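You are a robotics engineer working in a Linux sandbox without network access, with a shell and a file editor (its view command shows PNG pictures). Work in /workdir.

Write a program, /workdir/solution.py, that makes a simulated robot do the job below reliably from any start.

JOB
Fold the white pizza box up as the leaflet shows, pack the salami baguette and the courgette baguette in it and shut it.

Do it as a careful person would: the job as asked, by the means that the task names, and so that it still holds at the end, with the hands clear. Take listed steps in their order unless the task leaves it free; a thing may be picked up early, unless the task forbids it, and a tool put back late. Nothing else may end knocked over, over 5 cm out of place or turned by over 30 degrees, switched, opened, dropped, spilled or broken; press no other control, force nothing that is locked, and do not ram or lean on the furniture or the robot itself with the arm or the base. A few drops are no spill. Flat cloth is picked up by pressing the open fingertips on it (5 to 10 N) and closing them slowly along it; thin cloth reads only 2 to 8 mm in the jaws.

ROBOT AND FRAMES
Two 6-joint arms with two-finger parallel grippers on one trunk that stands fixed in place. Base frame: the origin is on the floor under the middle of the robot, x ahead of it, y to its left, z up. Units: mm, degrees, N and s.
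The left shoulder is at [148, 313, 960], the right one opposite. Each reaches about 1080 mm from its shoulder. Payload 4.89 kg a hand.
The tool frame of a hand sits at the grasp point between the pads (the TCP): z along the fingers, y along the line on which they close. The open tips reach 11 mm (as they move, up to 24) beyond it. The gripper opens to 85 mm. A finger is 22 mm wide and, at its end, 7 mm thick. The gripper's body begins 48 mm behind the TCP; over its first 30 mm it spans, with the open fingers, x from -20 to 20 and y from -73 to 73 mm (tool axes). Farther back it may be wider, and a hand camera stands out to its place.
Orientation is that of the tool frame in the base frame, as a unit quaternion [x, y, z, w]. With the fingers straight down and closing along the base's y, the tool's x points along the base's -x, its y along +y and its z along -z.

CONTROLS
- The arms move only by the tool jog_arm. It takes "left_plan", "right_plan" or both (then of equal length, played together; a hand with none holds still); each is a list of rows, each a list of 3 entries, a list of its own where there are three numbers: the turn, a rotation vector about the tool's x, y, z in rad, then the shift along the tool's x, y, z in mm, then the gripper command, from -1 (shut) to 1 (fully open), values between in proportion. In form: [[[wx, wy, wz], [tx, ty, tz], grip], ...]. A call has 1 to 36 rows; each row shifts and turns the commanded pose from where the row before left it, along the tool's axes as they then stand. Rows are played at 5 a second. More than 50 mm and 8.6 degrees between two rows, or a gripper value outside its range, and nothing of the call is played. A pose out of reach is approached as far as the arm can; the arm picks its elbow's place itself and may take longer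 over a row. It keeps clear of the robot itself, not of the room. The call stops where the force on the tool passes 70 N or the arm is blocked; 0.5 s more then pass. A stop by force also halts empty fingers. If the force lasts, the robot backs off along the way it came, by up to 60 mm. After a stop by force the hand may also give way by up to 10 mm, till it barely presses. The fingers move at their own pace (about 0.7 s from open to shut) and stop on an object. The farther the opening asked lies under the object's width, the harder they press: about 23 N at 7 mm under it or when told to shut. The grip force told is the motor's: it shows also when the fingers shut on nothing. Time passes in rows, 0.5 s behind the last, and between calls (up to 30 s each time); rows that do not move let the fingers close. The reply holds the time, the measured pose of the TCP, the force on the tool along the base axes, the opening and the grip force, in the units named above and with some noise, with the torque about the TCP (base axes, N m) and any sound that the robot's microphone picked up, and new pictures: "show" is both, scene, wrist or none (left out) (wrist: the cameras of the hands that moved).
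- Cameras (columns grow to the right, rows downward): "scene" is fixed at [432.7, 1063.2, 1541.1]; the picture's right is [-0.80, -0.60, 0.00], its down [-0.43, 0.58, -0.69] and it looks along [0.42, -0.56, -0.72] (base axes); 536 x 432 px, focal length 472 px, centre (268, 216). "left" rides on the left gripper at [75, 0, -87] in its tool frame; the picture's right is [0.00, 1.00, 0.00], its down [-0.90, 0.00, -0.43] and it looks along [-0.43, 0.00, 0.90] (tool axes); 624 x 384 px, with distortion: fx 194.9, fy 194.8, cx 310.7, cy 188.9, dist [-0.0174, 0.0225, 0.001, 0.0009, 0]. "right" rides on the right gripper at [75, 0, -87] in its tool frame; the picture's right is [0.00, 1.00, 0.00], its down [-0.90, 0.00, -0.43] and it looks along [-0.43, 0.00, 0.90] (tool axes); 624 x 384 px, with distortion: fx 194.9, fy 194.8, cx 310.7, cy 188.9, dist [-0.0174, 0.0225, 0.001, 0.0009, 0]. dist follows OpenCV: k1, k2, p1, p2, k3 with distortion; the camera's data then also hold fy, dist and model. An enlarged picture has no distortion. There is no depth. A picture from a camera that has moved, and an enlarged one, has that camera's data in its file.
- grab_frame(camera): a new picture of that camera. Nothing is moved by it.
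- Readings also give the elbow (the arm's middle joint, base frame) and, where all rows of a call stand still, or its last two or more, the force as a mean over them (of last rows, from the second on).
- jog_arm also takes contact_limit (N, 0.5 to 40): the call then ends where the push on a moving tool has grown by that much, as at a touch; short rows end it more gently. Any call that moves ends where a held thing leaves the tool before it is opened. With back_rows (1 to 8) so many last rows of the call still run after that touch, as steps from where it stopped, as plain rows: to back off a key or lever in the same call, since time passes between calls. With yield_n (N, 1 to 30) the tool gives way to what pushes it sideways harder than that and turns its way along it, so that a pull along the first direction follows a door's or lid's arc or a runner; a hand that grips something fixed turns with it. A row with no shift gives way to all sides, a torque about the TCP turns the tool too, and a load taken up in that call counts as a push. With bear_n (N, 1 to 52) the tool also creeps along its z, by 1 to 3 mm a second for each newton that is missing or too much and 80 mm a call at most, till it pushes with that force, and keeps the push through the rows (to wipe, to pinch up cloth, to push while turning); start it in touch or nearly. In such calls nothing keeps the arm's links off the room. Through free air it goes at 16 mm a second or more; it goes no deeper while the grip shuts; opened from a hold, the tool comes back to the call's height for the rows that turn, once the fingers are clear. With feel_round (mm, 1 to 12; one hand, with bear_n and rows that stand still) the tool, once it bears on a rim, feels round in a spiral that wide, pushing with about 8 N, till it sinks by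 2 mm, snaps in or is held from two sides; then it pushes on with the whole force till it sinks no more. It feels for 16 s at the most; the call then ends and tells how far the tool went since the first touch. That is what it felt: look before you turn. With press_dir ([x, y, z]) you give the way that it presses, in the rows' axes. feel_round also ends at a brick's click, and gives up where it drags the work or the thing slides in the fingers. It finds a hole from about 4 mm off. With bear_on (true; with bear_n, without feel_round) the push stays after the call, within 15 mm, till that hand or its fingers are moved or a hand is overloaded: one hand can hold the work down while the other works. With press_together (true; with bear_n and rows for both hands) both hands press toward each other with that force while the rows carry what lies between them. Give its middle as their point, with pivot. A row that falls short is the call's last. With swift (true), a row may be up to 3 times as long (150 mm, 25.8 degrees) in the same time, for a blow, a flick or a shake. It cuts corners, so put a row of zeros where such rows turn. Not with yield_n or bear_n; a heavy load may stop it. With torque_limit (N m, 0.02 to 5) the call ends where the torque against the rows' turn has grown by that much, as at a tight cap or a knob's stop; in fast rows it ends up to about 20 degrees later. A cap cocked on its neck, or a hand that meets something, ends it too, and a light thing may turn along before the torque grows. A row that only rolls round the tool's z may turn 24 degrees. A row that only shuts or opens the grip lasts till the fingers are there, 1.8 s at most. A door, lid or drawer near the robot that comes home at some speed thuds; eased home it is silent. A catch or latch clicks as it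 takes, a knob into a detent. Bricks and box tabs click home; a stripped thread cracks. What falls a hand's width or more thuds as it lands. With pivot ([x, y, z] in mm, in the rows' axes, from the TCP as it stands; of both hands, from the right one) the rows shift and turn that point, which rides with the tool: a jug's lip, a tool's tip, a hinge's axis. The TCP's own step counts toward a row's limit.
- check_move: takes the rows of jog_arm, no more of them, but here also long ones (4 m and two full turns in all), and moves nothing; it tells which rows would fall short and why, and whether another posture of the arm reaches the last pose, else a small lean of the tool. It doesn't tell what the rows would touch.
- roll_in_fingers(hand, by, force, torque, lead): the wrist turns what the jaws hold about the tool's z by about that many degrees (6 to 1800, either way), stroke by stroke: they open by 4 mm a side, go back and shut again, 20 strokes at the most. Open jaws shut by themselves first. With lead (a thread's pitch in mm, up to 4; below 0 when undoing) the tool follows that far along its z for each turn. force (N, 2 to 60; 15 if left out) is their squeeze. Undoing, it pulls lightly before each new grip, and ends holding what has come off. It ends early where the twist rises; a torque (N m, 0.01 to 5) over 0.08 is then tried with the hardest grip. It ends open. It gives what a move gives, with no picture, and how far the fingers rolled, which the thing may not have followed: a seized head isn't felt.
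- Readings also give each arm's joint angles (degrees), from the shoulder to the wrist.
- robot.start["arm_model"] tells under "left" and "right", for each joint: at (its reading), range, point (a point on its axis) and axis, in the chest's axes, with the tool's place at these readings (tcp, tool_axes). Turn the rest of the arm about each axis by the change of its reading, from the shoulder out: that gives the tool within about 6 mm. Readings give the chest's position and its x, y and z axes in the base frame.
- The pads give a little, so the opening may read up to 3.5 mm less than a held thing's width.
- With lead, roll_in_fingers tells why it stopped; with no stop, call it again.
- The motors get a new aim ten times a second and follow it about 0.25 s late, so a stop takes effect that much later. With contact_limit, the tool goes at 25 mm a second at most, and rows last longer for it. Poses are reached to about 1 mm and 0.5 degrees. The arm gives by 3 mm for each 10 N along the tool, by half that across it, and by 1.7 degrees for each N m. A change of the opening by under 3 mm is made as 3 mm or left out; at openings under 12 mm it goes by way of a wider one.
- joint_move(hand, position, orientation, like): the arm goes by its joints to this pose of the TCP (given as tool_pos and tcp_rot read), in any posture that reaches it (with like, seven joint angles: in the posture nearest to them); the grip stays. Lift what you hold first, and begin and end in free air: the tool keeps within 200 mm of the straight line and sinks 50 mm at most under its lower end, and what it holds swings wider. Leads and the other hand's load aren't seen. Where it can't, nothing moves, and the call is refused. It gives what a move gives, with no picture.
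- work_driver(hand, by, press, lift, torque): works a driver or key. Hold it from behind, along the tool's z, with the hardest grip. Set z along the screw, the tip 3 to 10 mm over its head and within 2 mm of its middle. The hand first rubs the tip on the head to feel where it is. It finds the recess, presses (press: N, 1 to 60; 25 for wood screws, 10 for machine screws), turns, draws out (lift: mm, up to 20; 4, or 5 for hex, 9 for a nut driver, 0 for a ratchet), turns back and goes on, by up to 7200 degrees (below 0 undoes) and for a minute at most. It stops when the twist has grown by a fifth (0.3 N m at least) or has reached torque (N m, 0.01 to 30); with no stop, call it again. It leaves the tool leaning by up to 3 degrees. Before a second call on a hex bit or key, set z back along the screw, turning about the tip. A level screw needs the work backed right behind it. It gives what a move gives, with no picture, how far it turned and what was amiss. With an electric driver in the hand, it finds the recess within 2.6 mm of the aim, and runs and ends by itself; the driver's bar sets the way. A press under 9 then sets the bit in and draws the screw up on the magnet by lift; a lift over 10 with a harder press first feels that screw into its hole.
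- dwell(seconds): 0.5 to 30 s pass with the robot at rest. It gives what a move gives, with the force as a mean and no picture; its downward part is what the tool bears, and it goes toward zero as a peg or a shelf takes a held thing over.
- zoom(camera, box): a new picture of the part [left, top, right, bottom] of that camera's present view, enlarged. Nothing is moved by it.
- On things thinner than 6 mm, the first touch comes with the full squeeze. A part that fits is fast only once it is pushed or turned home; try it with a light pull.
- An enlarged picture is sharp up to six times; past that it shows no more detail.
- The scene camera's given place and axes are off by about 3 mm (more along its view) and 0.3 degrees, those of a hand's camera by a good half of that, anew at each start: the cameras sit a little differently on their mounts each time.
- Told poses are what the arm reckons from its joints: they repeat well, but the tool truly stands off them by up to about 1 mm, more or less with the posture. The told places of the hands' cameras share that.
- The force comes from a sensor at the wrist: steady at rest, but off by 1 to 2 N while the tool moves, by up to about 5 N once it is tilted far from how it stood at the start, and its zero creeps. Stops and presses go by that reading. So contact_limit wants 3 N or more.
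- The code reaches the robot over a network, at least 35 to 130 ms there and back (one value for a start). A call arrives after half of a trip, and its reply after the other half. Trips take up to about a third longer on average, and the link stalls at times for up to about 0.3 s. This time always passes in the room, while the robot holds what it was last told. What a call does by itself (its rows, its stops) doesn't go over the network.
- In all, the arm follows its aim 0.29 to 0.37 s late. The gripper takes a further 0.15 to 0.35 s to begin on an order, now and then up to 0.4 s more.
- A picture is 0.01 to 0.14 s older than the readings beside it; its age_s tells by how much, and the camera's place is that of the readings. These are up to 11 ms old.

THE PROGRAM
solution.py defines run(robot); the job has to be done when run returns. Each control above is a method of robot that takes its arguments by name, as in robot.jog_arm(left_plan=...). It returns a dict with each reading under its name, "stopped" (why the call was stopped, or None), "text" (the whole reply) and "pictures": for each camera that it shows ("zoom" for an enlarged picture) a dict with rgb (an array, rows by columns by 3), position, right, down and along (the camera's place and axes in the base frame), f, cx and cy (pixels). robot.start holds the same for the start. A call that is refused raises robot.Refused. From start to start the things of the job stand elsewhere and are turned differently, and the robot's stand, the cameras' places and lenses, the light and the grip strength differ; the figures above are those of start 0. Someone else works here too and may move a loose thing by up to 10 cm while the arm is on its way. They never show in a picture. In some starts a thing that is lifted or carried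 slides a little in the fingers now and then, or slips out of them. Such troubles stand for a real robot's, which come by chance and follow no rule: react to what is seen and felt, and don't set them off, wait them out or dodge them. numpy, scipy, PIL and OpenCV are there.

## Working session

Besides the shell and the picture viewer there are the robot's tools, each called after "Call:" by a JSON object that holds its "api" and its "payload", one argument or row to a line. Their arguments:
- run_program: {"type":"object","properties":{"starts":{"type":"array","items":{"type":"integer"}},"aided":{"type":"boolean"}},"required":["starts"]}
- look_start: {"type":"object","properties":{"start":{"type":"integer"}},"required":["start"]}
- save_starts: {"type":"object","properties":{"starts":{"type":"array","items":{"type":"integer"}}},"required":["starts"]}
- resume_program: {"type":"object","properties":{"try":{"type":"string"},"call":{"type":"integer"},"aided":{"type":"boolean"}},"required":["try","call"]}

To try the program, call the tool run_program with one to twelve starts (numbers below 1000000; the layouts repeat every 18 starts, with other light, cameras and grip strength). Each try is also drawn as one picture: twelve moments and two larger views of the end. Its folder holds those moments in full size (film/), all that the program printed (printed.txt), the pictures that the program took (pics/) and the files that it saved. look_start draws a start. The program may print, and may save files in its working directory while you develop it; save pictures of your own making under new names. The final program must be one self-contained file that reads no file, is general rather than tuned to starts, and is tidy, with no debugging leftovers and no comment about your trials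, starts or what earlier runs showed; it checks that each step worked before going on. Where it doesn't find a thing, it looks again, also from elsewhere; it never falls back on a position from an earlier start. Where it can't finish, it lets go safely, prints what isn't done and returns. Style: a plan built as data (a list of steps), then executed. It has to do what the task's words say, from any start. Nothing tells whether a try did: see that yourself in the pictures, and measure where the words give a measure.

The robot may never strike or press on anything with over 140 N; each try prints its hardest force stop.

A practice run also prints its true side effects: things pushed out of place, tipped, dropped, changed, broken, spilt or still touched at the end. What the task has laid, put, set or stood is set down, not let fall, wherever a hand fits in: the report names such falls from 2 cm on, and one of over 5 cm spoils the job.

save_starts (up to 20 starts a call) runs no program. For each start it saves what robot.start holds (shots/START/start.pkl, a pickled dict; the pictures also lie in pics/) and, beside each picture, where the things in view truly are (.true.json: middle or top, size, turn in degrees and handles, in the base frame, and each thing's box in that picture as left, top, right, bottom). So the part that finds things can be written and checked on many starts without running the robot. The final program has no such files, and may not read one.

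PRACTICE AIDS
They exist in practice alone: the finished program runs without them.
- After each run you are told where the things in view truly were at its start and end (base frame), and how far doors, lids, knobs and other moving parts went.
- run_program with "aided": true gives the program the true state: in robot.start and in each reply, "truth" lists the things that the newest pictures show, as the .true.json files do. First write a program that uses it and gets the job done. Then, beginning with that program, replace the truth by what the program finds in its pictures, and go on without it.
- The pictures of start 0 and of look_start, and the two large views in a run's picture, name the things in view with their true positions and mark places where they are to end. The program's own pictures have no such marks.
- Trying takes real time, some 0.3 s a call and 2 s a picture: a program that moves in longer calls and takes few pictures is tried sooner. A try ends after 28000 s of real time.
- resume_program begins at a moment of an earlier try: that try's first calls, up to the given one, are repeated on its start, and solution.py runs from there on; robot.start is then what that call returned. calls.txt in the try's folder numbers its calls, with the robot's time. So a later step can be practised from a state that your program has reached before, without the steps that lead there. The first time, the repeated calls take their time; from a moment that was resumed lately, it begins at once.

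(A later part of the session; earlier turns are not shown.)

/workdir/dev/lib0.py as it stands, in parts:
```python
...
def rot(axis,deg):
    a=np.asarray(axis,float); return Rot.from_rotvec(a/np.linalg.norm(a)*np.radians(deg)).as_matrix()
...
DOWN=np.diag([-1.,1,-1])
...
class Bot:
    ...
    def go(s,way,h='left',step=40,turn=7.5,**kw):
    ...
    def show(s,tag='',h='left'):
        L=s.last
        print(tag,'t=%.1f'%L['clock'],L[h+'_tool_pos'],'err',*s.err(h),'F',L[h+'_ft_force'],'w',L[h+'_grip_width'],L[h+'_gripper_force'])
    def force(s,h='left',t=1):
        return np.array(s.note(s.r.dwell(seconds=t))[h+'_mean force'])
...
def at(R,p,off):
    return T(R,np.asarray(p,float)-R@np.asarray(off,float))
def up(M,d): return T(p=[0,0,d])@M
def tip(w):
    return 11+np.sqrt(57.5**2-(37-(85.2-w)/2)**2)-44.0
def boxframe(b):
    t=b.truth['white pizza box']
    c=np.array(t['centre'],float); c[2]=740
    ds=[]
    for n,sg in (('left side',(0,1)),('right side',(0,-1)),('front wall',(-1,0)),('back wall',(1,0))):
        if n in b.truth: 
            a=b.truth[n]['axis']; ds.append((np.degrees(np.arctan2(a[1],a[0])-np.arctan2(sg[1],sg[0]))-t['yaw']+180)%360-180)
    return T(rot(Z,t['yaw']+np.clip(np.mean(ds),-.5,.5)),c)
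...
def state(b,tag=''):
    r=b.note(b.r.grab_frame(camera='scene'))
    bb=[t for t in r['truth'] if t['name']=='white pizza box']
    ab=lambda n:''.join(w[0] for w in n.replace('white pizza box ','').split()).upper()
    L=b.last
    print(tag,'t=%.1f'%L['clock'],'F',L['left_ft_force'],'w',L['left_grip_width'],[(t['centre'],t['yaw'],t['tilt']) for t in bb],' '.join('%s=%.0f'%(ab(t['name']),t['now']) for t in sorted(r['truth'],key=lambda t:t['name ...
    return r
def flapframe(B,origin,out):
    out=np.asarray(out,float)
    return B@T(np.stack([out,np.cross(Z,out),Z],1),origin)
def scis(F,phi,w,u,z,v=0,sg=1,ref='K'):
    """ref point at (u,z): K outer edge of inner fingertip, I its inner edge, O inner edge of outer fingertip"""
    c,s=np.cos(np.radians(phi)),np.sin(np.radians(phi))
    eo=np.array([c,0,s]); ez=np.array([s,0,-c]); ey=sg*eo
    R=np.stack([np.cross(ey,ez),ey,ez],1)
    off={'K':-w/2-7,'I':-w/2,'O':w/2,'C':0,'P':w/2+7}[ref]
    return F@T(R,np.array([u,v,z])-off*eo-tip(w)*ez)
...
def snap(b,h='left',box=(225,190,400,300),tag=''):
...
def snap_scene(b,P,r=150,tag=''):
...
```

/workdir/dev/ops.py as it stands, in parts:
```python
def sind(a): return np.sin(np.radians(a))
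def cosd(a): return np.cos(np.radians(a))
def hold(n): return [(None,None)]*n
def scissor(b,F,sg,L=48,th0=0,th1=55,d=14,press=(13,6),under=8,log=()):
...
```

View /tmp/leaf.png

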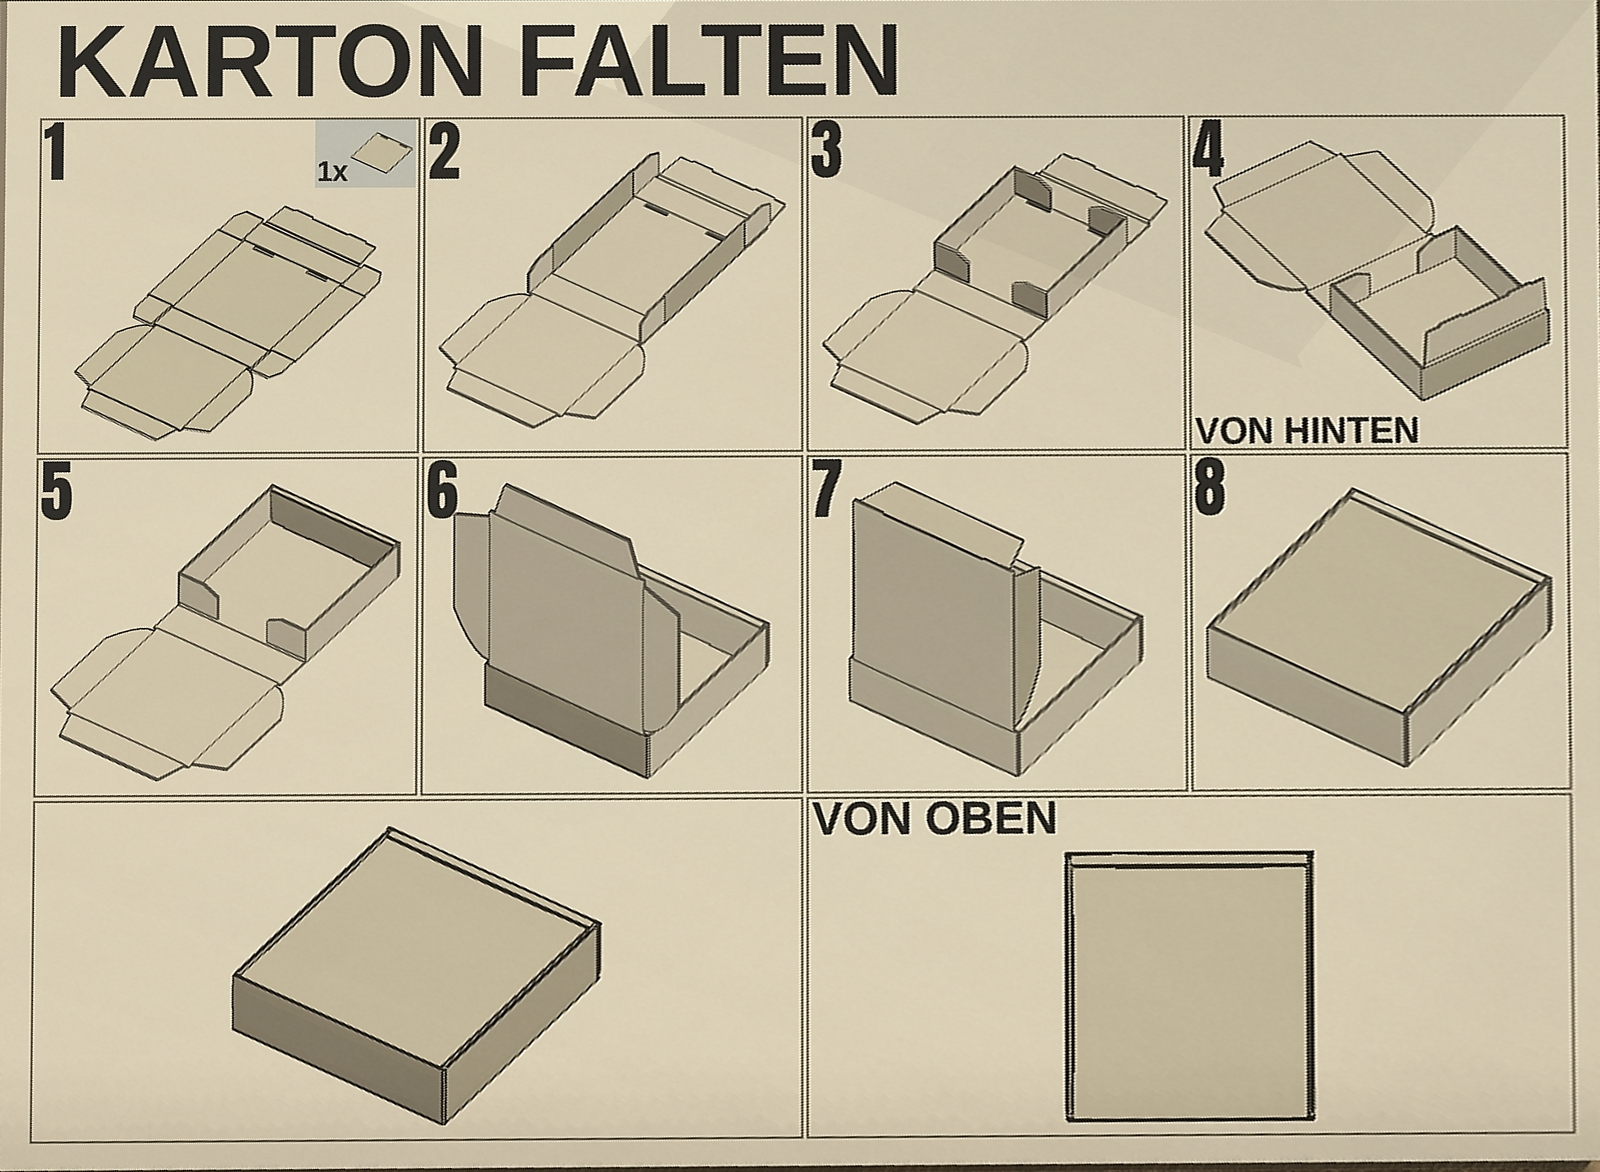

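View /tmp/blank.png

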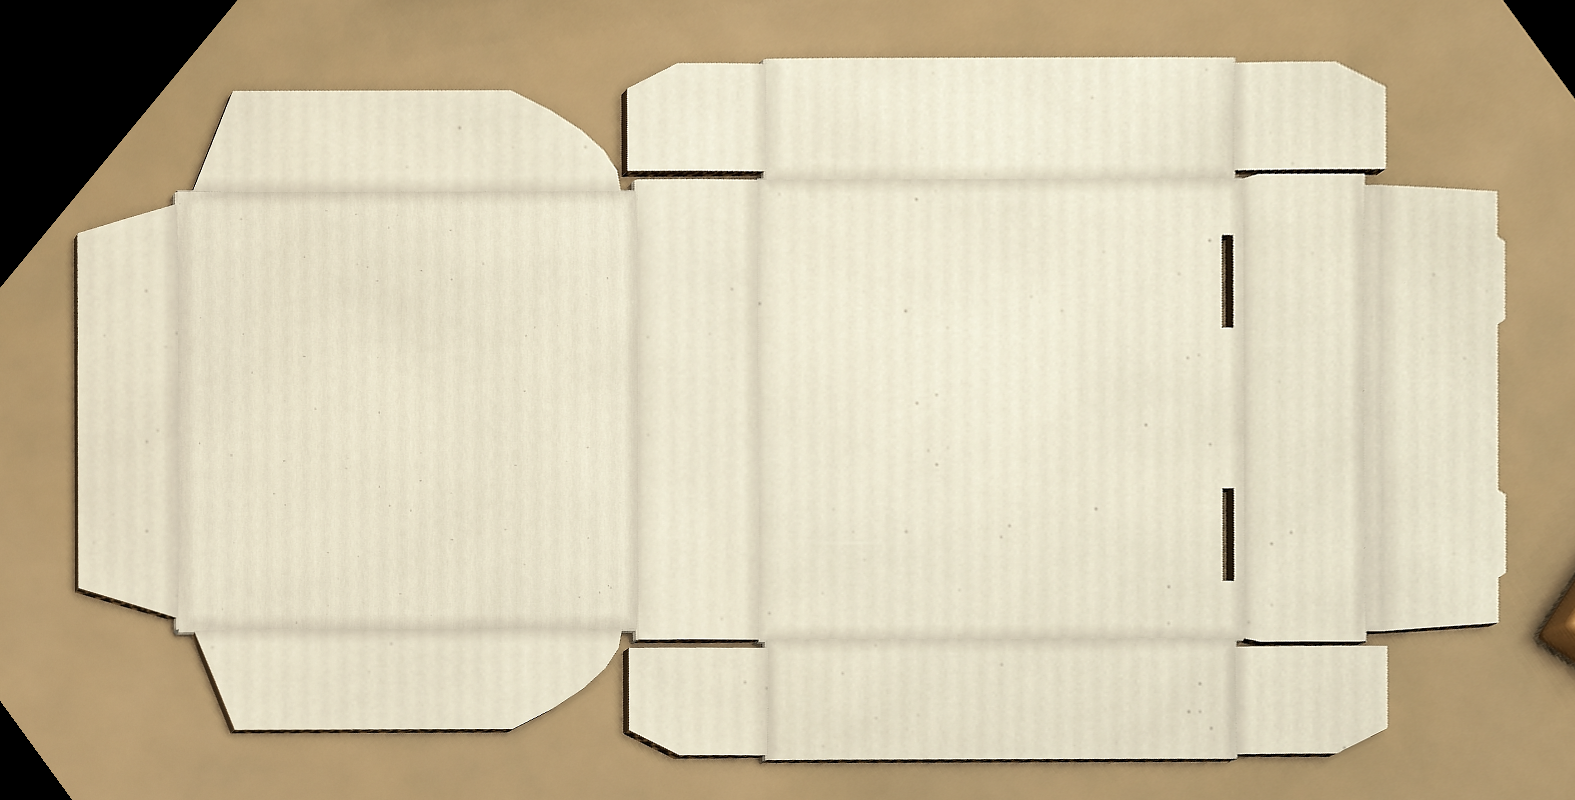

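```bash
cd /workdir; python3 - <<'E'
import json,pickle
for s in range(18):
    T=json.load(open(f'shots/{s}/pics/000_scene.true.json'))+json.load(open(f'shots/{s}/pics/000_left.true.json'))
    d={t['name']:t for t in T}
    sc=pickle.load(open(f'shots/{s}/start.pkl','rb'))['pictures']['scene']
    print(s,d['white pizza box']['centre'][:2],d['white pizza box']['yaw'],'board',d['serving board']['centre'][:2],d['serving board']['yaw'],'cam',[int(x) for x in sc['position']])
E
cat > dev/e9.py <<'E'
def run(robot):
    b=Bot(robot)
    for n,x,sg in (('left side',-1,1),('right side',1,-1)):
        Fr=lambda:flapframe(boxframe(b),[91.5*x,0,0],X*x)
        scissor(b,Fr(),sg,th1=50,d=34,press=(11,11),under=8,log=4)
E
cat dev/lib0.py dev/ops.py dev/e9.py > solution.py
```

```text
Traceback (most recent call last):
  File "<stdin>", line 3, in <module>
TypeError: unsupported operand type(s) for +: 'dict' and 'dict'
```

Call:
{"api": "run_program", "payload": {
  "starts": [15],
  "aided": true
}}

```text
start 15: the program ran to its end; ended at 43 s after 30 calls; force stops 0; side effects: none; picture: runs/014_start15/film.png
truly, at the start (base frame, mm): white pizza box middle [757.0, 511.0, 741.0], turned -10.0 degrees; salami baguette middle [891.0, 214.0, 763.0], turned 115.0 degrees; white pizza box inside top [757.0, 513.0, 743.0], turned -10.0 degrees; courgette baguette middle [804.0, 182.0, 763.0], turned 107.0 degrees; white pizza box left side middle [643.0, 531.0, 741.0], turned to 0.0 degrees (shut 90.0, open 0.0); white pizza box left front ear middle [622.0, 411.0, 741.0], turned to -0.0 degrees (shut 90.0, open 0.0); white pizza box left back ear middle [664.0, 650.0, 741.0], turned to 0.0 degrees (shut 90.0, open 0.0); white pizza box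 front wall middle [736.0, 392.0, 741.0], turned to -0.0 degrees (shut 90.0, open 0.0); white pizza box back wall middle [778.0, 630.0, 741.0], turned to -0.0 degrees (shut 90.0, open 0.0); white pizza box wall top middle [731.0, 365.0, 741.0], turned to -0.0 degrees (shut 90.0, open 0.0); white pizza box left lid wing middle [694.0, 766.0, 741.0], turned to 0.0 degrees (shut 90.0, open 0.0); white pizza box inner wall middle [727.0, 339.0, 741.0], turned to 0.0 degrees (shut 90.0, open 0.0); white pizza box lid middle [798.0, 744.0, 741.0], turned to 0.0 degrees (shut 90.0, open 0.0)
truly, at the end (base frame, mm): white pizza box middle [762.0, 511.0, 742.0], turned -10.0 degrees; salami baguette middle [891.0, 214.0, 763.0], turned 115.0 degrees; white pizza box inside top [763.0, 512.0, 743.0], turned -10.0 degrees; courgette baguette middle [804.0, 182.0, 763.0], turned 107.0 degrees; white pizza box right side middle [876.0, 491.0, 744.0], turned to 6.6 degrees (shut 90.0, open 0.0); white pizza box right back ear middle [896.0, 610.0, 744.0], turned to 0.1 degrees (shut 90.0, open 0.0); white pizza box right front ear middle [855.0, 370.0, 744.0], turned to 0.1 degrees (shut 90.0, open 0.0); white pizza box front wall middle [742.0, 392.0, 742.0], turned to 0.1 degrees (shut 90.0, open 0.0); white pizza box back wall middle [783.0, 630.0, 741.0], turned to -0.0 degrees (shut 90.0, open 0.0); white pizza box wall top middle [737.0, 365.0, 742.0], turned to -0.0 degrees (shut 90.0, open 0.0); white pizza box left side middle [648.0, 530.0, 742.0], turned to 0.0 degrees (shut 90.0, open 0.0); white pizza box inner wall middle [733.0, 338.0, 742.0], turned to -0.0 degrees (shut 90.0, open 0.0); white pizza box left back ear middle [669.0, 649.0, 742.0], turned to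 0.0 degrees (shut 90.0, open 0.0); white pizza box left front ear middle [628.0, 410.0, 742.0], turned to 0.0 degrees (shut 90.0, open 0.0); white pizza box lid middle [802.0, 743.0, 741.0], turned to 0.0 degrees (shut 90.0, open 0.0); white pizza box right lid wing middle [907.0, 729.0, 742.0], turned to 0.0 degrees (shut 90.0, open 0.0)
truly, parts that move: white pizza box left side turns from 90 (shut) to 0 (open) degrees: 0 at the start, 0 to 12 on the way, 0 at the end; white pizza box left front ear turns from 90 (shut) to 0 (open) degrees: -0 at the start, -0 to -0 on the way, 0 at the end; white pizza box left back ear turns from 90 (shut) to 0 (open) degrees: 0 at the start, 0 to 0 on the way, 0 at the end; white pizza box front wall turns from 90 (shut) to 0 (open) degrees: -0 at the start, -0 to 0.1 on the way, 0.1 at the end; white pizza box back wall turns from 90 (shut) to 0 (open) degrees: -0 at the start, -0 to 0.1 on the way, -0 at the end; white pizza box wall top turns from 90 (shut) to 0 (open) degrees: -0 at the start, -0 to -0 on the way, -0 at the end; white pizza box left lid wing turns from 90 (shut) to 0 (open) degrees: 0 at the start, 0 to 0 on the way, 0 at the end; white pizza box inner wall turns from 90 (shut) to 0 (open) degrees: 0 at the start, 0 to 0 on the way, -0 at the end
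down t=4.6 [656.2, 528.8, 752.2] err [0.2, 0.5, 10.1] [-0.4, -0.1, -0.3] F [-3.9, -2.0, 24.1] w 85.6 0.7
shut t=7.0 [656.3, 529.8, 756.3] err [0.4, 1.4, 11.1] [-0.2, -0.1, -0.4] F [-4.9, 0.3, 27.5] w 72.9 11.6
STOPPED stopped in row 1 (left hand): the held thing left the tool; the commanded pose is now the 
 th 10 wgeo 74 gf 17 t=9.9 F [-1.9, 1.5, 22.0] w 69.7 [([763.0, 511.0, 741.0], -10.0, 0)] LS=4
 th 20 wgeo 73 gf 19 t=11.7 F [-4.2, 0.2, 21.2] w 69.2 [([763.0, 511.0, 741.0], -10.0, 0)] LS=12
STOPPED stopped in row 4 (left hand): the held thing left the tool; the commanded pose is now the 
 th 30 wgeo 71 gf 0 t=14.8 F [-1.2, 0.4, 2.3] w 65.5 [([757.0, 511.0, 741.0], -10.0, 0)] 
 th 40 wgeo 69 gf 0 t=16.6 F [-0.5, 0.7, 2.0] w 62.3 [([758.0, 511.0, 742.0], -10.0, 0)] 
 th 50 wgeo 66 gf 0 t=19.1 F [-1.3, 0.6, 1.8] w 58.9 [([759.0, 511.0, 741.0], -10.0, 0)] 
released t=22.4 F [-0.6, 0.5, -0.7] w 85.1 [([760.0, 511.0, 742.0], -10.0, 0)] 
down t=26.0 [861.6, 493.6, 752.2] err [0.6, -0.1, 10.1] [0.2, -0.1, -0.1] F [-2.7, -1.6, 18.7] w 85.6 2.4
shut t=28.6 [864.4, 493.2, 758.0] err [3.3, -0.4, 12.8] [0.3, -0.3, 0.1] F [6.5, -2.0, 23.0] w 69.2 15.4
 th 10 wgeo 74 gf 13 t=30.2 F [5.1, -1.2, 17.7] w 68.8 [([759.0, 511.0, 741.0], -10.0, 0)] RS=7
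 th 20 wgeo 73 gf 13 t=33.0 F [3.4, -1.6, 18.9] w 68.1 [([758.0, 512.0, 741.0], -10.0, 0)] RS=15
 th 30 wgeo 71 gf 13 t=35.5 F [5.1, -1.1, 17.4] w 65.5 [([758.0, 512.0, 741.0], -10.0, 0)] RS=24
 th 40 wgeo 69 gf 1 t=37.2 F [-0.9, -0.2, 4.7] w 62.1 [([763.0, 510.0, 741.0], -10.0, 0)] RS=7
 th 50 wgeo 66 gf 0 t=39.7 F [1.3, 0.6, 3.5] w 60.0 [([763.0, 511.0, 741.0], -10.0, 0)] RS=7
released t=43.3 F [0.4, 0.6, 0.5] w 85.1 [([762.0, 511.0, 742.0], -10.0, 0)] RS=7
```

```bash
cd /workdir; python3 - <<'E'
import json,pickle
for s in range(18):
    T=[]
    for c in ('scene','left'):
        j=json.load(open(f'shots/{s}/pics/000_{c}.true.json')); T+=j['things']
    d={t['name']:t for t in T}
    sc=pickle.load(open(f'shots/{s}/start.pkl','rb'))['pictures']['scene']
    g=lambda n:(d[n]['centre'][:2],d[n]['yaw']) if n in d else None
    print(s,g('white pizza box'),'board',g('serving board'),'cam',[int(x) for x in sc['position']])
E
cat > dev/e9.py <<'E'
def run(robot):
    b=Bot(robot)
    F=flapframe(boxframe(b),[-91.5,0,0],-X); sg=1; L=48; d=34; pr=8; under=8
    def geo(th):
        D=np.array([L*cosd(th)+d,L*sind(th)-3]); w=np.sqrt(D@D)
        return np.degrees(np.arctan2(D[1],D[0])),w-7
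    p0,w0=geo(0)
    M=scis(F,p0,w0+8,-d-4,3,sg=sg)
    b.go([(up(M,70),w0+8),(up(M,4),w0+8)]+hold(2)); snap(b,tag='free')
    b.go([(up(M,-pr),w0+8,3)]+hold(1)); snap(b,tag='down'); b.show()
    b.go([(up(scis(F,p0,w0,-d,3,sg=sg),-pr),w0-under)]+hold(3)); snap(b,tag='shut'); b.show()
    for th in np.arange(4,40,4):
        phi,w=geo(th)
        b.go([(up(scis(F,phi,w,-d,3,sg=sg),-pr),w-under)],turn=1.5); snap(b,tag='%d %.0f'%(th,b.truth['left side']['now'])); b.show('%d %.0f'%(th,b.truth['left side']['now'])); print(b.last['left_torque'])
E
cat dev/lib0.py dev/ops.py dev/e9.py > solution.py
```

```text
0 ([843.0, 476.0], 8.0) board ([727.0, 134.0], -166.0) cam [432, 1063, 1541]
1 ([748.0, 511.0], -21.0) board None cam [23, 1220, 1853]
2 ([761.0, 485.0], -28.0) board ([793.0, 152.0], -51.0) cam [373, 1229, 1884]
3 ([795.0, 499.0], 18.0) board ([738.0, 145.0], 167.0) cam [399, 1139, 1412]
4 ([746.0, 513.0], -9.0) board ([830.0, 181.0], -60.0) cam [524, 1145, 1521]
5 ([738.0, 522.0], -17.0) board ([781.0, 188.0], 166.0) cam [620, 993, 1702]
6 ([780.0, 561.0], 12.0) board ([784.0, 167.0], 32.0) cam [391, 1527, 1606]
7 ([758.0, 537.0], 14.0) board ([778.0, 198.0], 84.0) cam [497, -45, 1650]
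8 ([741.0, 462.0], -20.0) board ([877.0, 164.0], 149.0) cam [508, 1159, 1433]
9 ([799.0, 465.0], -9.0) board ([764.0, 172.0], 90.0) cam [749, -160, 1615]
10 ([744.0, 472.0], -7.0) board ([743.0, 123.0], -89.0) cam [355, 998, 1545]
11 ([732.0, 605.0], -10.0) board ([797.0, 195.0], 153.0) cam [169, 1100, 1988]
12 ([743.0, 522.0], 10.0) board None cam [362, 1498, 1700]
13 ([853.0, 483.0], -3.0) board ([783.0, 151.0], 53.0) cam [432, 1182, 1387]
14 ([796.0, 481.0], 2.0) board ([813.0, 138.0], 129.0) cam [490, 935, 1662]
15 ([757.0, 511.0], -10.0) board None cam [317, -588, 1719]
16 ([784.0, 493.0], -9.0) board ([752.0, 177.0], -23.0) cam [410, 10, 1674]
17 ([835.0, 558.0], 18.0) board ([834.0, 153.0], -31.0) cam [530, -21, 1723]
```

Call:
{"api": "run_program", "payload": {
  "starts": [15],
  "aided": true
}}

```text
start 15: the program ran to its end; ended at 29 s after 25 calls; force stops 0; side effects: snack box is still touched; picture: runs/015_start15/film.png
truly, at the start (base frame, mm): white pizza box middle [757.0, 511.0, 741.0], turned -10.0 degrees; salami baguette middle [891.0, 214.0, 763.0], turned 115.0 degrees; white pizza box inside top [757.0, 513.0, 743.0], turned -10.0 degrees; courgette baguette middle [804.0, 182.0, 763.0], turned 107.0 degrees; white pizza box left side middle [643.0, 531.0, 741.0], turned to 0.0 degrees (shut 90.0, open 0.0); white pizza box left front ear middle [622.0, 411.0, 741.0], turned to -0.0 degrees (shut 90.0, open 0.0); white pizza box left back ear middle [664.0, 650.0, 741.0], turned to 0.0 degrees (shut 90.0, open 0.0); white pizza box front wall middle [736.0, 392.0, 741.0], turned to -0.0 degrees (shut 90.0, open 0.0); white pizza box back wall middle [778.0, 630.0, 741.0], turned to -0.0 degrees (shut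 90.0, open 0.0); white pizza box wall top middle [731.0, 365.0, 741.0], turned to -0.0 degrees (shut 90.0, open 0.0); white pizza box left lid wing middle [694.0, 766.0, 741.0], turned to 0.0 degrees (shut 90.0, open 0.0); white pizza box inner wall middle [727.0, 339.0, 741.0], turned to 0.0 degrees (shut 90.0, open 0.0); white pizza box lid middle [798.0, 744.0, 741.0], turned to 0.0 degrees (shut 90.0, open 0.0)
truly, at the end (base frame, mm): white pizza box middle [755.0, 512.0, 741.0], turned -10.0 degrees; salami baguette middle [891.0, 214.0, 763.0], turned 115.0 degrees; white pizza box inside top [755.0, 513.0, 743.0], turned -10.0 degrees; courgette baguette middle [804.0, 182.0, 763.0], turned 107.0 degrees; white pizza box left side middle [641.0, 532.0, 742.0], turned to 1.7 degrees (shut 90.0, open 0.0); white pizza box left back ear middle [662.0, 650.0, 742.0], turned to 0.0 degrees (shut 90.0, open 0.0); white pizza box left front ear middle [620.0, 411.0, 742.0], turned to 0.0 degrees (shut 90.0, open 0.0); white pizza box front wall middle [734.0, 393.0, 742.0], turned to 0.1 degrees (shut 90.0, open 0.0); white pizza box back wall middle [776.0, 631.0, 741.0], turned to 0.0 degrees (shut 90.0, open 0.0); white pizza box wall top middle [729.0, 366.0, 742.0], turned to -0.0 degrees (shut 90.0, open 0.0); white pizza box inner wall middle [724.0, 339.0, 742.0], turned to -0.0 degrees (shut 90.0, open 0.0); white pizza box right side middle [868.0, 492.0, 742.0], turned to 0.0 degrees (shut 90.0, open 0.0); white pizza box right back ear middle [889.0, 610.0, 742.0], turned to 0.0 degrees (shut 90.0, open 0.0); white pizza box right front ear middle [847.0, 371.0, 742.0], turned to 0.0 degrees (shut 90.0, open 0.0); white pizza box left lid wing middle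 [692.0, 766.0, 742.0], turned to 0.0 degrees (shut 90.0, open 0.0); white pizza box lid middle [796.0, 744.0, 741.0], turned to -0.0 degrees (shut 90.0, open 0.0)
truly, parts that move: white pizza box left side turns from 90 (shut) to 0 (open) degrees: 0 at the start, 0 to 16.4 on the way, 1.7 at the end; white pizza box left front ear turns from 90 (shut) to 0 (open) degrees: -0 at the start, -0 to -0 on the way, 0 at the end; white pizza box left back ear turns from 90 (shut) to 0 (open) degrees: 0 at the start, 0 to 0 on the way, 0 at the end; white pizza box front wall turns from 90 (shut) to 0 (open) degrees: -0 at the start, -0 to 0.1 on the way, 0.1 at the end; white pizza box back wall turns from 90 (shut) to 0 (open) degrees: -0 at the start, -0 to -0 on the way, 0 at the end; white pizza box wall top turns from 90 (shut) to 0 (open) degrees: -0 at the start, -0 to -0 on the way, -0 at the end; white pizza box left lid wing turns from 90 (shut) to 0 (open) degrees: 0 at the start, 0 to 0 on the way, 0 at the end; white pizza box inner wall turns from 90 (shut) to 0 (open) degrees: 0 at the start, 0 to 0 on the way, -0 at the end
 t=5.9 [656.6, 528.9, 752.5] err [0.6, 0.6, 7.4] [-0.5, 0.0, 0.1] F [-4.1, -1.9, 16.7] w 85.6 0.6
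 t=8.9 [655.7, 529.3, 758.0] err [-0.2, 0.9, 9.8] [-0.1, -0.3, -0.1] F [-7.1, 1.8, 22.9] w 69.2 12.6
4 1 t=10.4 [657.2, 529.2, 758.2] err [0.6, 1.0, 8.1] [1.4, -0.3, -0.1] F [-6.6, 1.7, 18.0] w 69.7 14.0
[-0.19, -0.62, 0.01]
8 4 t=12.8 [658.9, 528.8, 759.3] err [1.5, 0.7, 7.4] [1.4, -0.2, 0.1] F [-5.5, 0.5, 18.4] w 69.2 15.2
[-0.15, -0.68, 0.02]
12 7 t=14.4 [659.5, 528.6, 761.1] err [1.2, 0.6, 7.3] [1.6, -0.1, 0.2] F [-3.7, 0.5, 16.0] w 68.3 11.5
[-0.14, -0.68, -0.02]
16 11 t=17.0 [660.1, 528.8, 762.8] err [0.8, 1.0, 7.1] [1.8, -0.1, 0.2] F [-4.1, 0.4, 15.7] w 67.6 11.8
[-0.13, -0.71, -0.01]
20 13 t=18.7 [661.9, 527.9, 764.2] err [1.4, 0.3, 6.7] [1.6, -0.1, -0.1] F [-2.4, 0.7, 13.5] w 67.2 10.2
[-0.11, -0.65, 0.0]
24 16 t=21.3 [663.0, 528.0, 765.8] err [1.2, 0.7, 6.5] [1.6, -0.2, -0.1] F [-2.8, 1.1, 14.6] w 66.0 11.5
[-0.12, -0.7, -0.03]
STOPPED stopped in row 2 (left hand): the held thing left the tool; the commanded pose is now the 
28 2 t=24.5 [665.1, 527.2, 763.9] err [1.9, 0.1, 2.9] [0.6, 0.3, 0.2] F [2.5, -0.5, 4.4] w 64.9 1.8
[0.05, -0.07, -0.04]
32 2 t=26.5 [666.0, 527.1, 764.3] err [1.2, 0.3, 1.6] [0.3, -0.0, 0.1] F [1.2, -0.8, 3.0] w 64.4 1.0
[0.02, 0.01, -0.03]
36 2 t=28.5 [667.3, 526.7, 764.9] err [0.8, 0.2, 0.7] [0.4, -0.1, 0.0] F [-0.7, 0.0, 1.6] w 64.4 0.0
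[0.08, 0.0, -0.05]
```

View /workdir/runs/015_start15/shots.png

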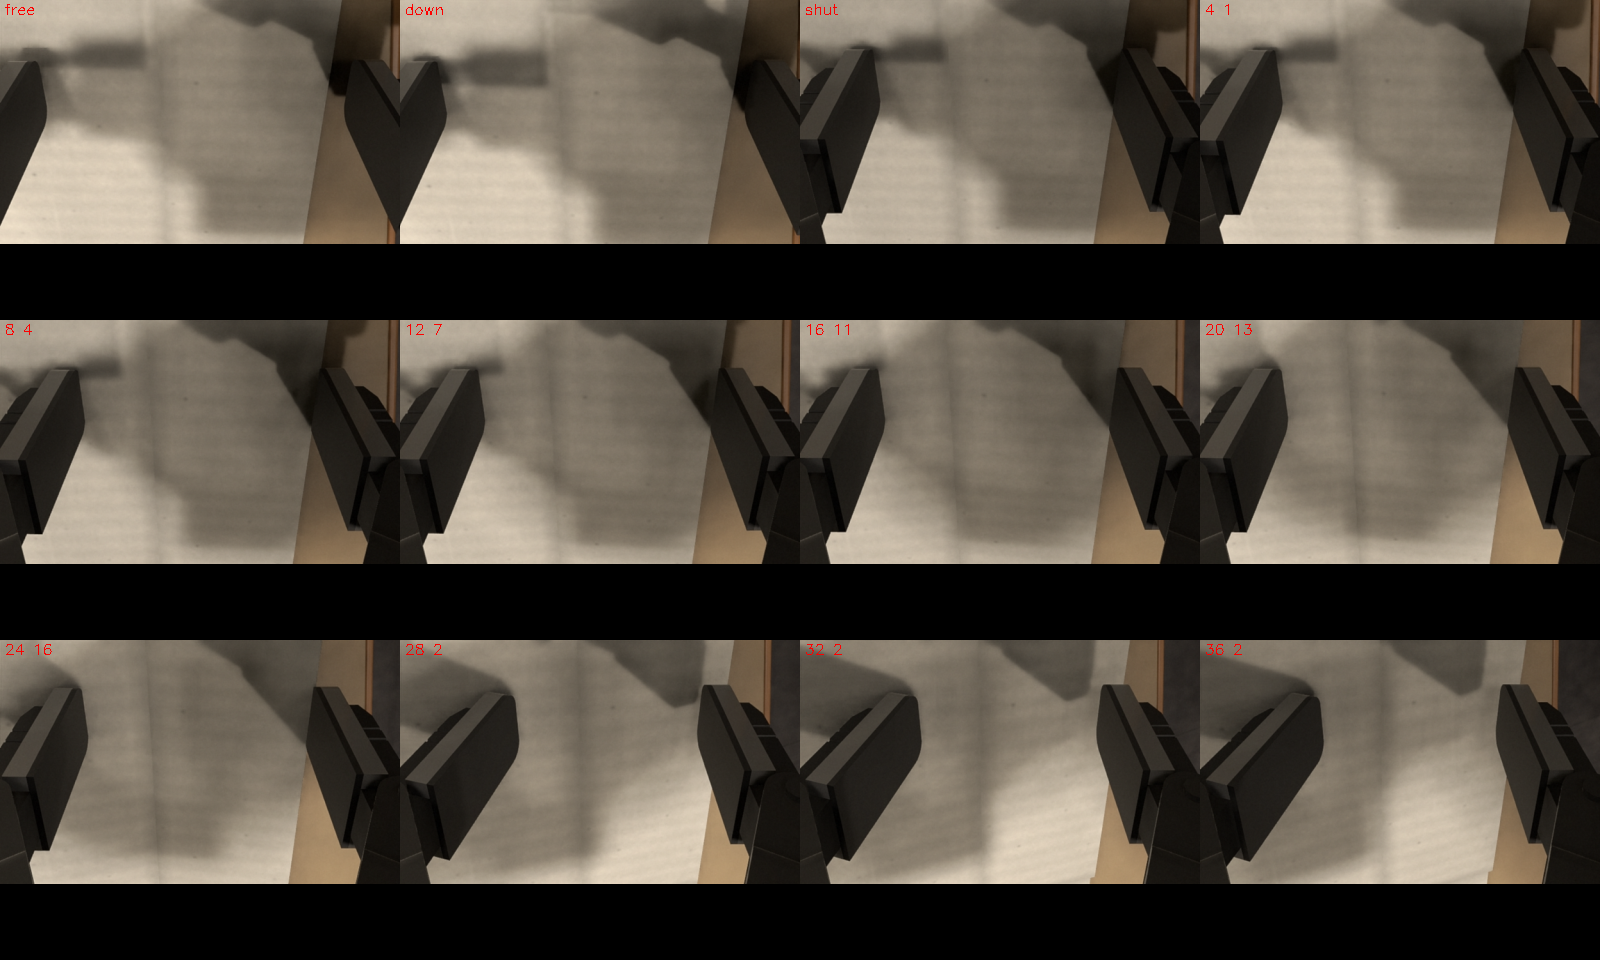

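```bash
cd /workdir; cat > dev/ops.py <<'E'
def sind(a): return np.sin(np.radians(a))
def cosd(a): return np.cos(np.radians(a))
def hold(n): return [(None,None)]*n
def pt(M,p): return M[:3,:3]@np.asarray(p,float)+M[:3,3]
def yawof(M): return np.degrees(np.arctan2(M[1,0],M[0,0]))
def drag(b,d,at_=(0,0,3),w=60,press=6):
    B=boxframe(b); R=rot(Z,yawof(B))@DOWN
    M=at(R,pt(B,at_),[0,0,tip(w)])
    b.go([(up(M,60),w),(up(M,4),w),(up(M,-press),w,3),(T(p=[d[0],d[1],-press])@M,w,4),(T(p=[d[0],d[1],60])@M,w,20)])
def panel(F,th,r,v=0,sg=1,w=3,rel=0):
    """tool along the flap standing at th, fingertips r from the hinge"""
    return scis(F,th-90+rel,w,r*cosd(th),1.5+r*sind(th),v,sg,'C')
def take(b,F,sg,v=0,L=48,ov=30,t=40,th0=0,h=0):
    """face grip on a flap whose edge is free underneath; h: extra height of the edge"""
    a=t-th0; w=ov*np.tan(np.radians(a))+14
    e=np.array([L*cosd(th0),L*sind(th0)+h]); ez=-np.array([cosd(t),sind(t)]); n=np.array([-sind(t),cosd(t)])
    p=e+ov*ez-4*n
    M=scis(F,t-90,w,p[0],p[1],v,sg,'O')
    P=panel(F,t,L-ov,v,sg)
    b.go([(M@T(p=[0,0,-70]),w),(M@T(p=[0,0,-ov-5]),w),(M,w,10)]+hold(1))
    snap(b,tag='in')
    q=pt(np.linalg.inv(F),P[:3,3]); 
    Q=P@T(p=[0,0,tip(3)-tip(w)])
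    b.go([(Q,w,5),(P,0)]+hold(5)); state(b,'gripped'); snap(b,tag='grip')
def bend(b,F,sg,t0,t1,r=18,v=0,log=0):
    for t in (list(np.arange(t0,t1,log*np.sign(t1-t0)))[1:] if log else [])+[t1]:
        b.go([(panel(F,x,r,v,sg),0) for x in np.linspace(t0,t,int(abs(t-t0)/4)+2)[1:]]); t0=t
        if log: state(b,' bent %d'%t); print('   ',b.last['left_torque'],b.last['left_gripper_force'])
def letgo(b,w=30,back=60,h='left'):
    b.go([(None,w)]+hold(3)+[(b.cmd[h]@T(p=[0,0,-back]),w,15)],h=h)
E
cat > dev/e10.py <<'E'
def run(robot):
    b=Bot(robot)
    B=boxframe(b)
    drag(b,[695-B[0,3],10]); state(b,'dragged')
    F=flapframe(boxframe(b),[-91.5,0,0],-X); sg=1; v=50
    take(b,F,sg,v)
    bend(b,F,sg,40,120,v=v,log=20); snap(b,tag='120')
    bend(b,F,sg,120,90,v=v,log=10); snap(b,tag='90')
    letgo(b); state(b,'released')
    snap_scene(b,F[:3,3],250)
E
cat dev/lib0.py dev/ops.py dev/e10.py > solution.py
```

```text
(no output)
```

Call:
{"api": "run_program", "payload": {
  "starts": [15],
  "aided": true
}}

```text
start 15: the program ran to its end; ended at 35 s after 27 calls; force stops 0; side effects: none; picture: runs/016_start15/film.png
truly, at the start (base frame, mm): white pizza box middle [757.0, 511.0, 741.0], turned -10.0 degrees; salami baguette middle [891.0, 214.0, 763.0], turned 115.0 degrees; white pizza box inside top [757.0, 513.0, 743.0], turned -10.0 degrees; courgette baguette middle [804.0, 182.0, 763.0], turned 107.0 degrees; white pizza box left side middle [643.0, 531.0, 741.0], turned to 0.0 degrees (shut 90.0, open 0.0); white pizza box left front ear middle [622.0, 411.0, 741.0], turned to -0.0 degrees (shut 90.0, open 0.0); white pizza box left back ear middle [664.0, 650.0, 741.0], turned to 0.0 degrees (shut 90.0, open 0.0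); white pizza box front wall middle [736.0, 392.0, 741.0], turned to -0.0 degrees (shut 90.0, open 0.0); white pizza box back wall middle [778.0, 630.0, 741.0], turned to -0.0 degrees (shut 90.0, open 0.0); white pizza box wall top middle [731.0, 365.0, 741.0], turned to -0.0 degrees (shut 90.0, open 0.0); white pizza box left lid wing middle [694.0, 766.0, 741.0], turned to 0.0 degrees (shut 90.0, open 0.0); white pizza box inner wall middle [727.0, 339.0, 741.0], turned to 0.0 degrees (shut 90.0, open 0.0); white pizza box lid middle [798.0, 744.0, 741.0], turned to 0.0 degrees (shut 90.0, open 0.0)
truly, at the end (base frame, mm): white pizza box middle [708.0, 520.0, 742.0], turned -11.0 degrees; salami baguette middle [891.0, 214.0, 763.0], turned 115.0 degrees; white pizza box inside top [708.0, 522.0, 743.0], turned -11.0 degrees; courgette baguette middle [804.0, 182.0, 763.0], turned 107.0 degrees; white pizza box left side middle [607.0, 540.0, 763.0], turned to 62.3 degrees (shut 90.0, open 0.0); white pizza box left front ear middle [583.0, 420.0, 763.0], turned to 0.0 degrees (shut 90.0, open 0.0); white pizza box front wall middle [684.0, 401.0, 742.0], turned to 0.1 degrees (shut 90.0, open 0.0); white pizza box wall top middle [679.0, 375.0, 742.0], turned to -0.0 degrees (shut 90.0, open 0.0); white pizza box left back ear middle [630.0, 658.0, 763.0], turned to 0.0 degrees (shut 90.0, open 0.0); white pizza box inner wall middle [674.0, 348.0, 742.0], turned to -0.0 degrees (shut 90.0, open 0.0); white pizza box back wall middle [731.0, 638.0, 742.0], turned to -0.0 degrees (shut 90.0, open 0.0); white pizza box right side middle [821.0, 498.0, 742.0], turned to 1.2 degrees (shut 90.0, open 0.0); white pizza box right front ear middle [797.0, 377.0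, 742.0], turned to 0.2 degrees (shut 90.0, open 0.0); white pizza box right back ear middle [844.0, 616.0, 742.0], turned to 0.0 degrees (shut 90.0, open 0.0); white pizza box left lid wing middle [650.0, 775.0, 742.0], turned to 0.0 degrees (shut 90.0, open 0.0); white pizza box lid middle [753.0, 752.0, 741.0], turned to 0.0 degrees (shut 90.0, open 0.0)
truly, parts that move: white pizza box left side turns from 90 (shut) to 0 (open) degrees: 0 at the start, 0 to 119.7 on the way, 62.3 at the end; white pizza box left front ear turns from 90 (shut) to 0 (open) degrees: -0 at the start, -0 to -0 on the way, 0 at the end; white pizza box left back ear turns from 90 (shut) to 0 (open) degrees: 0 at the start, 0 to 0 on the way, 0 at the end; white pizza box front wall turns from 90 (shut) to 0 (open) degrees: -0 at the start, -0 to 0.2 on the way, 0.1 at the end; white pizza box back wall turns from 90 (shut) to 0 (open) degrees: -0 at the start, -0 to 0.1 on the way, -0 at the end; white pizza box wall top turns from 90 (shut) to 0 (open) degrees: -0 at the start, -0 to -0 on the way, -0 at the end; white pizza box left lid wing turns from 90 (shut) to 0 (open) degrees: 0 at the start, 0 to 0 on the way, 0 at the end; white pizza box inner wall turns from 90 (shut) to 0 (open) degrees: 0 at the start, 0 to 0 on the way, -0 at the end
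STOPPED stopped in row 33 (left hand): the held thing left the tool; the commanded pose is now the
dragged t=8.3 F [-0.6, 0.3, 0.3] w 59.1 [([700.0, 521.0, 741.0], -12.0, 0)] 
gripped t=16.6 F [1.7, 0.9, 5.0] w 3.2 [([704.0, 521.0, 741.0], -12.0, 0)] LS=38 RS=1
 bent 60 t=19.1 F [2.0, -0.3, 7.5] w 3.2 [([704.0, 521.0, 741.0], -12.0, 0)] LS=58 RS=1
    [-0.41, -0.3, -0.06] 33.3
 bent 80 t=21.3 F [1.2, -0.7, 7.4] w 3.2 [([704.0, 521.0, 741.0], -12.0, 0)] LS=78 RS=1
    [-0.17, -0.42, 0.03] 33.8
 bent 100 t=23.6 F [1.1, 1.0, 7.9] w 2.8 [([702.0, 521.0, 742.0], -12.0, 0)] LS=99 RS=1
    [-0.19, -0.15, -0.01] 33.8
 bent 120 t=25.8 F [-1.7, -0.4, 8.6] w 2.8 [([699.0, 522.0, 741.0], -12.0, 0)] LS=120 RS=1
    [-0.08, 0.16, -0.02] 33.7
 bent 110 t=27.6 F [-1.4, -0.9, 9.4] w 3.2 [([700.0, 521.0, 742.0], -12.0, 0)] LS=110 RS=1
    [-0.23, 0.25, -0.03] 33.7
 bent 100 t=29.3 F [-1.7, -0.3, 9.5] w 2.8 [([700.0, 521.0, 741.0], -12.0, 0)] LS=100 RS=1
    [-0.09, 0.17, -0.04] 33.8
 bent 90 t=30.8 F [-2.9, -0.8, 12.1] w 3.2 [([701.0, 521.0, 741.0], -12.0, 0)] LS=90 RS=1
    [-0.14, 0.13, -0.07] 33.6
released t=34.7 F [0.0, 0.2, -0.2] w 29.9 [([708.0, 520.0, 742.0], -11.0, 0)] LS=62 RS=1
```

View /workdir/runs/016_start15/shots.png

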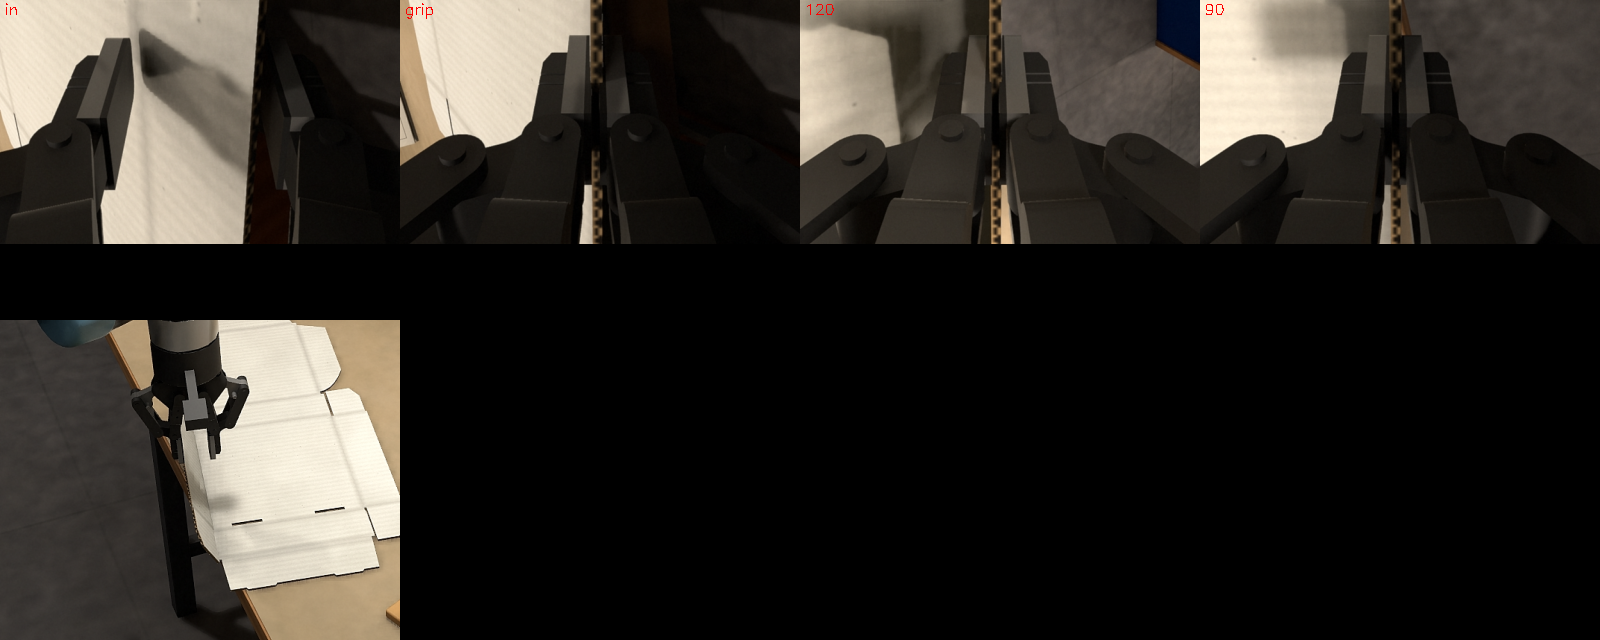

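```bash
cd /workdir; cat runs/016_start15/calls.txt | cut -c1-150
```

```text
1 7.1 s jog_arm
2 8.3 s jog_arm
3 8.5 s grab_frame
4 13.3 s jog_arm
5 13.5 s zoom
6 16.6 s jog_arm
7 16.7 s grab_frame
8 16.9 s zoom
9 19.1 s jog_arm
10 19.2 s grab_frame
11 21.3 s jog_arm
12 21.4 s grab_frame
13 23.6 s jog_arm
14 23.7 s grab_frame
15 25.8 s jog_arm
16 25.9 s grab_frame
17 26.1 s zoom
18 27.6 s jog_arm
19 27.8 s grab_frame
20 29.3 s jog_arm
21 29.4 s grab_frame
22 30.8 s jog_arm
23 31.0 s grab_frame
24 31.2 s zoom
25 34.7 s jog_arm
26 34.8 s grab_frame
27 35.0 s zoom
```

```bash
cd /workdir; cat > dev/e11.py <<'E'
def run(robot):
    b=Bot(robot); state(b,'start')
    sg=1; v=0; n='left side'
    Fr=lambda:flapframe(boxframe(b),[-91.5,0,0],-X)
    for t1,wait,reps in ((120,0,1),(120,20,1),(120,0,3),(135,0,1),(145,0,1)):
        F=Fr(); t=b.truth[n]['now']
        P=panel(F,t,18,v,sg)
        b.go([(P@T(p=[0,0,-60]),25),(P,25,15),(P,0)]+hold(4))
        for i in range(reps):
            bend(b,F,sg,t,t1,v=v)
            if wait: b.force(t=wait)
            state(b,' top')
            t=b.truth[n]['now']*0.6
            bend(b,F,sg,t1,t,v=v)
        letgo(b); state(b,'released %d %d %d'%(t1,wait,reps))
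    b.force(t=20); state(b,'later')
E
cat dev/lib0.py dev/ops.py dev/e11.py > solution.py
```

```text
(no output)
```

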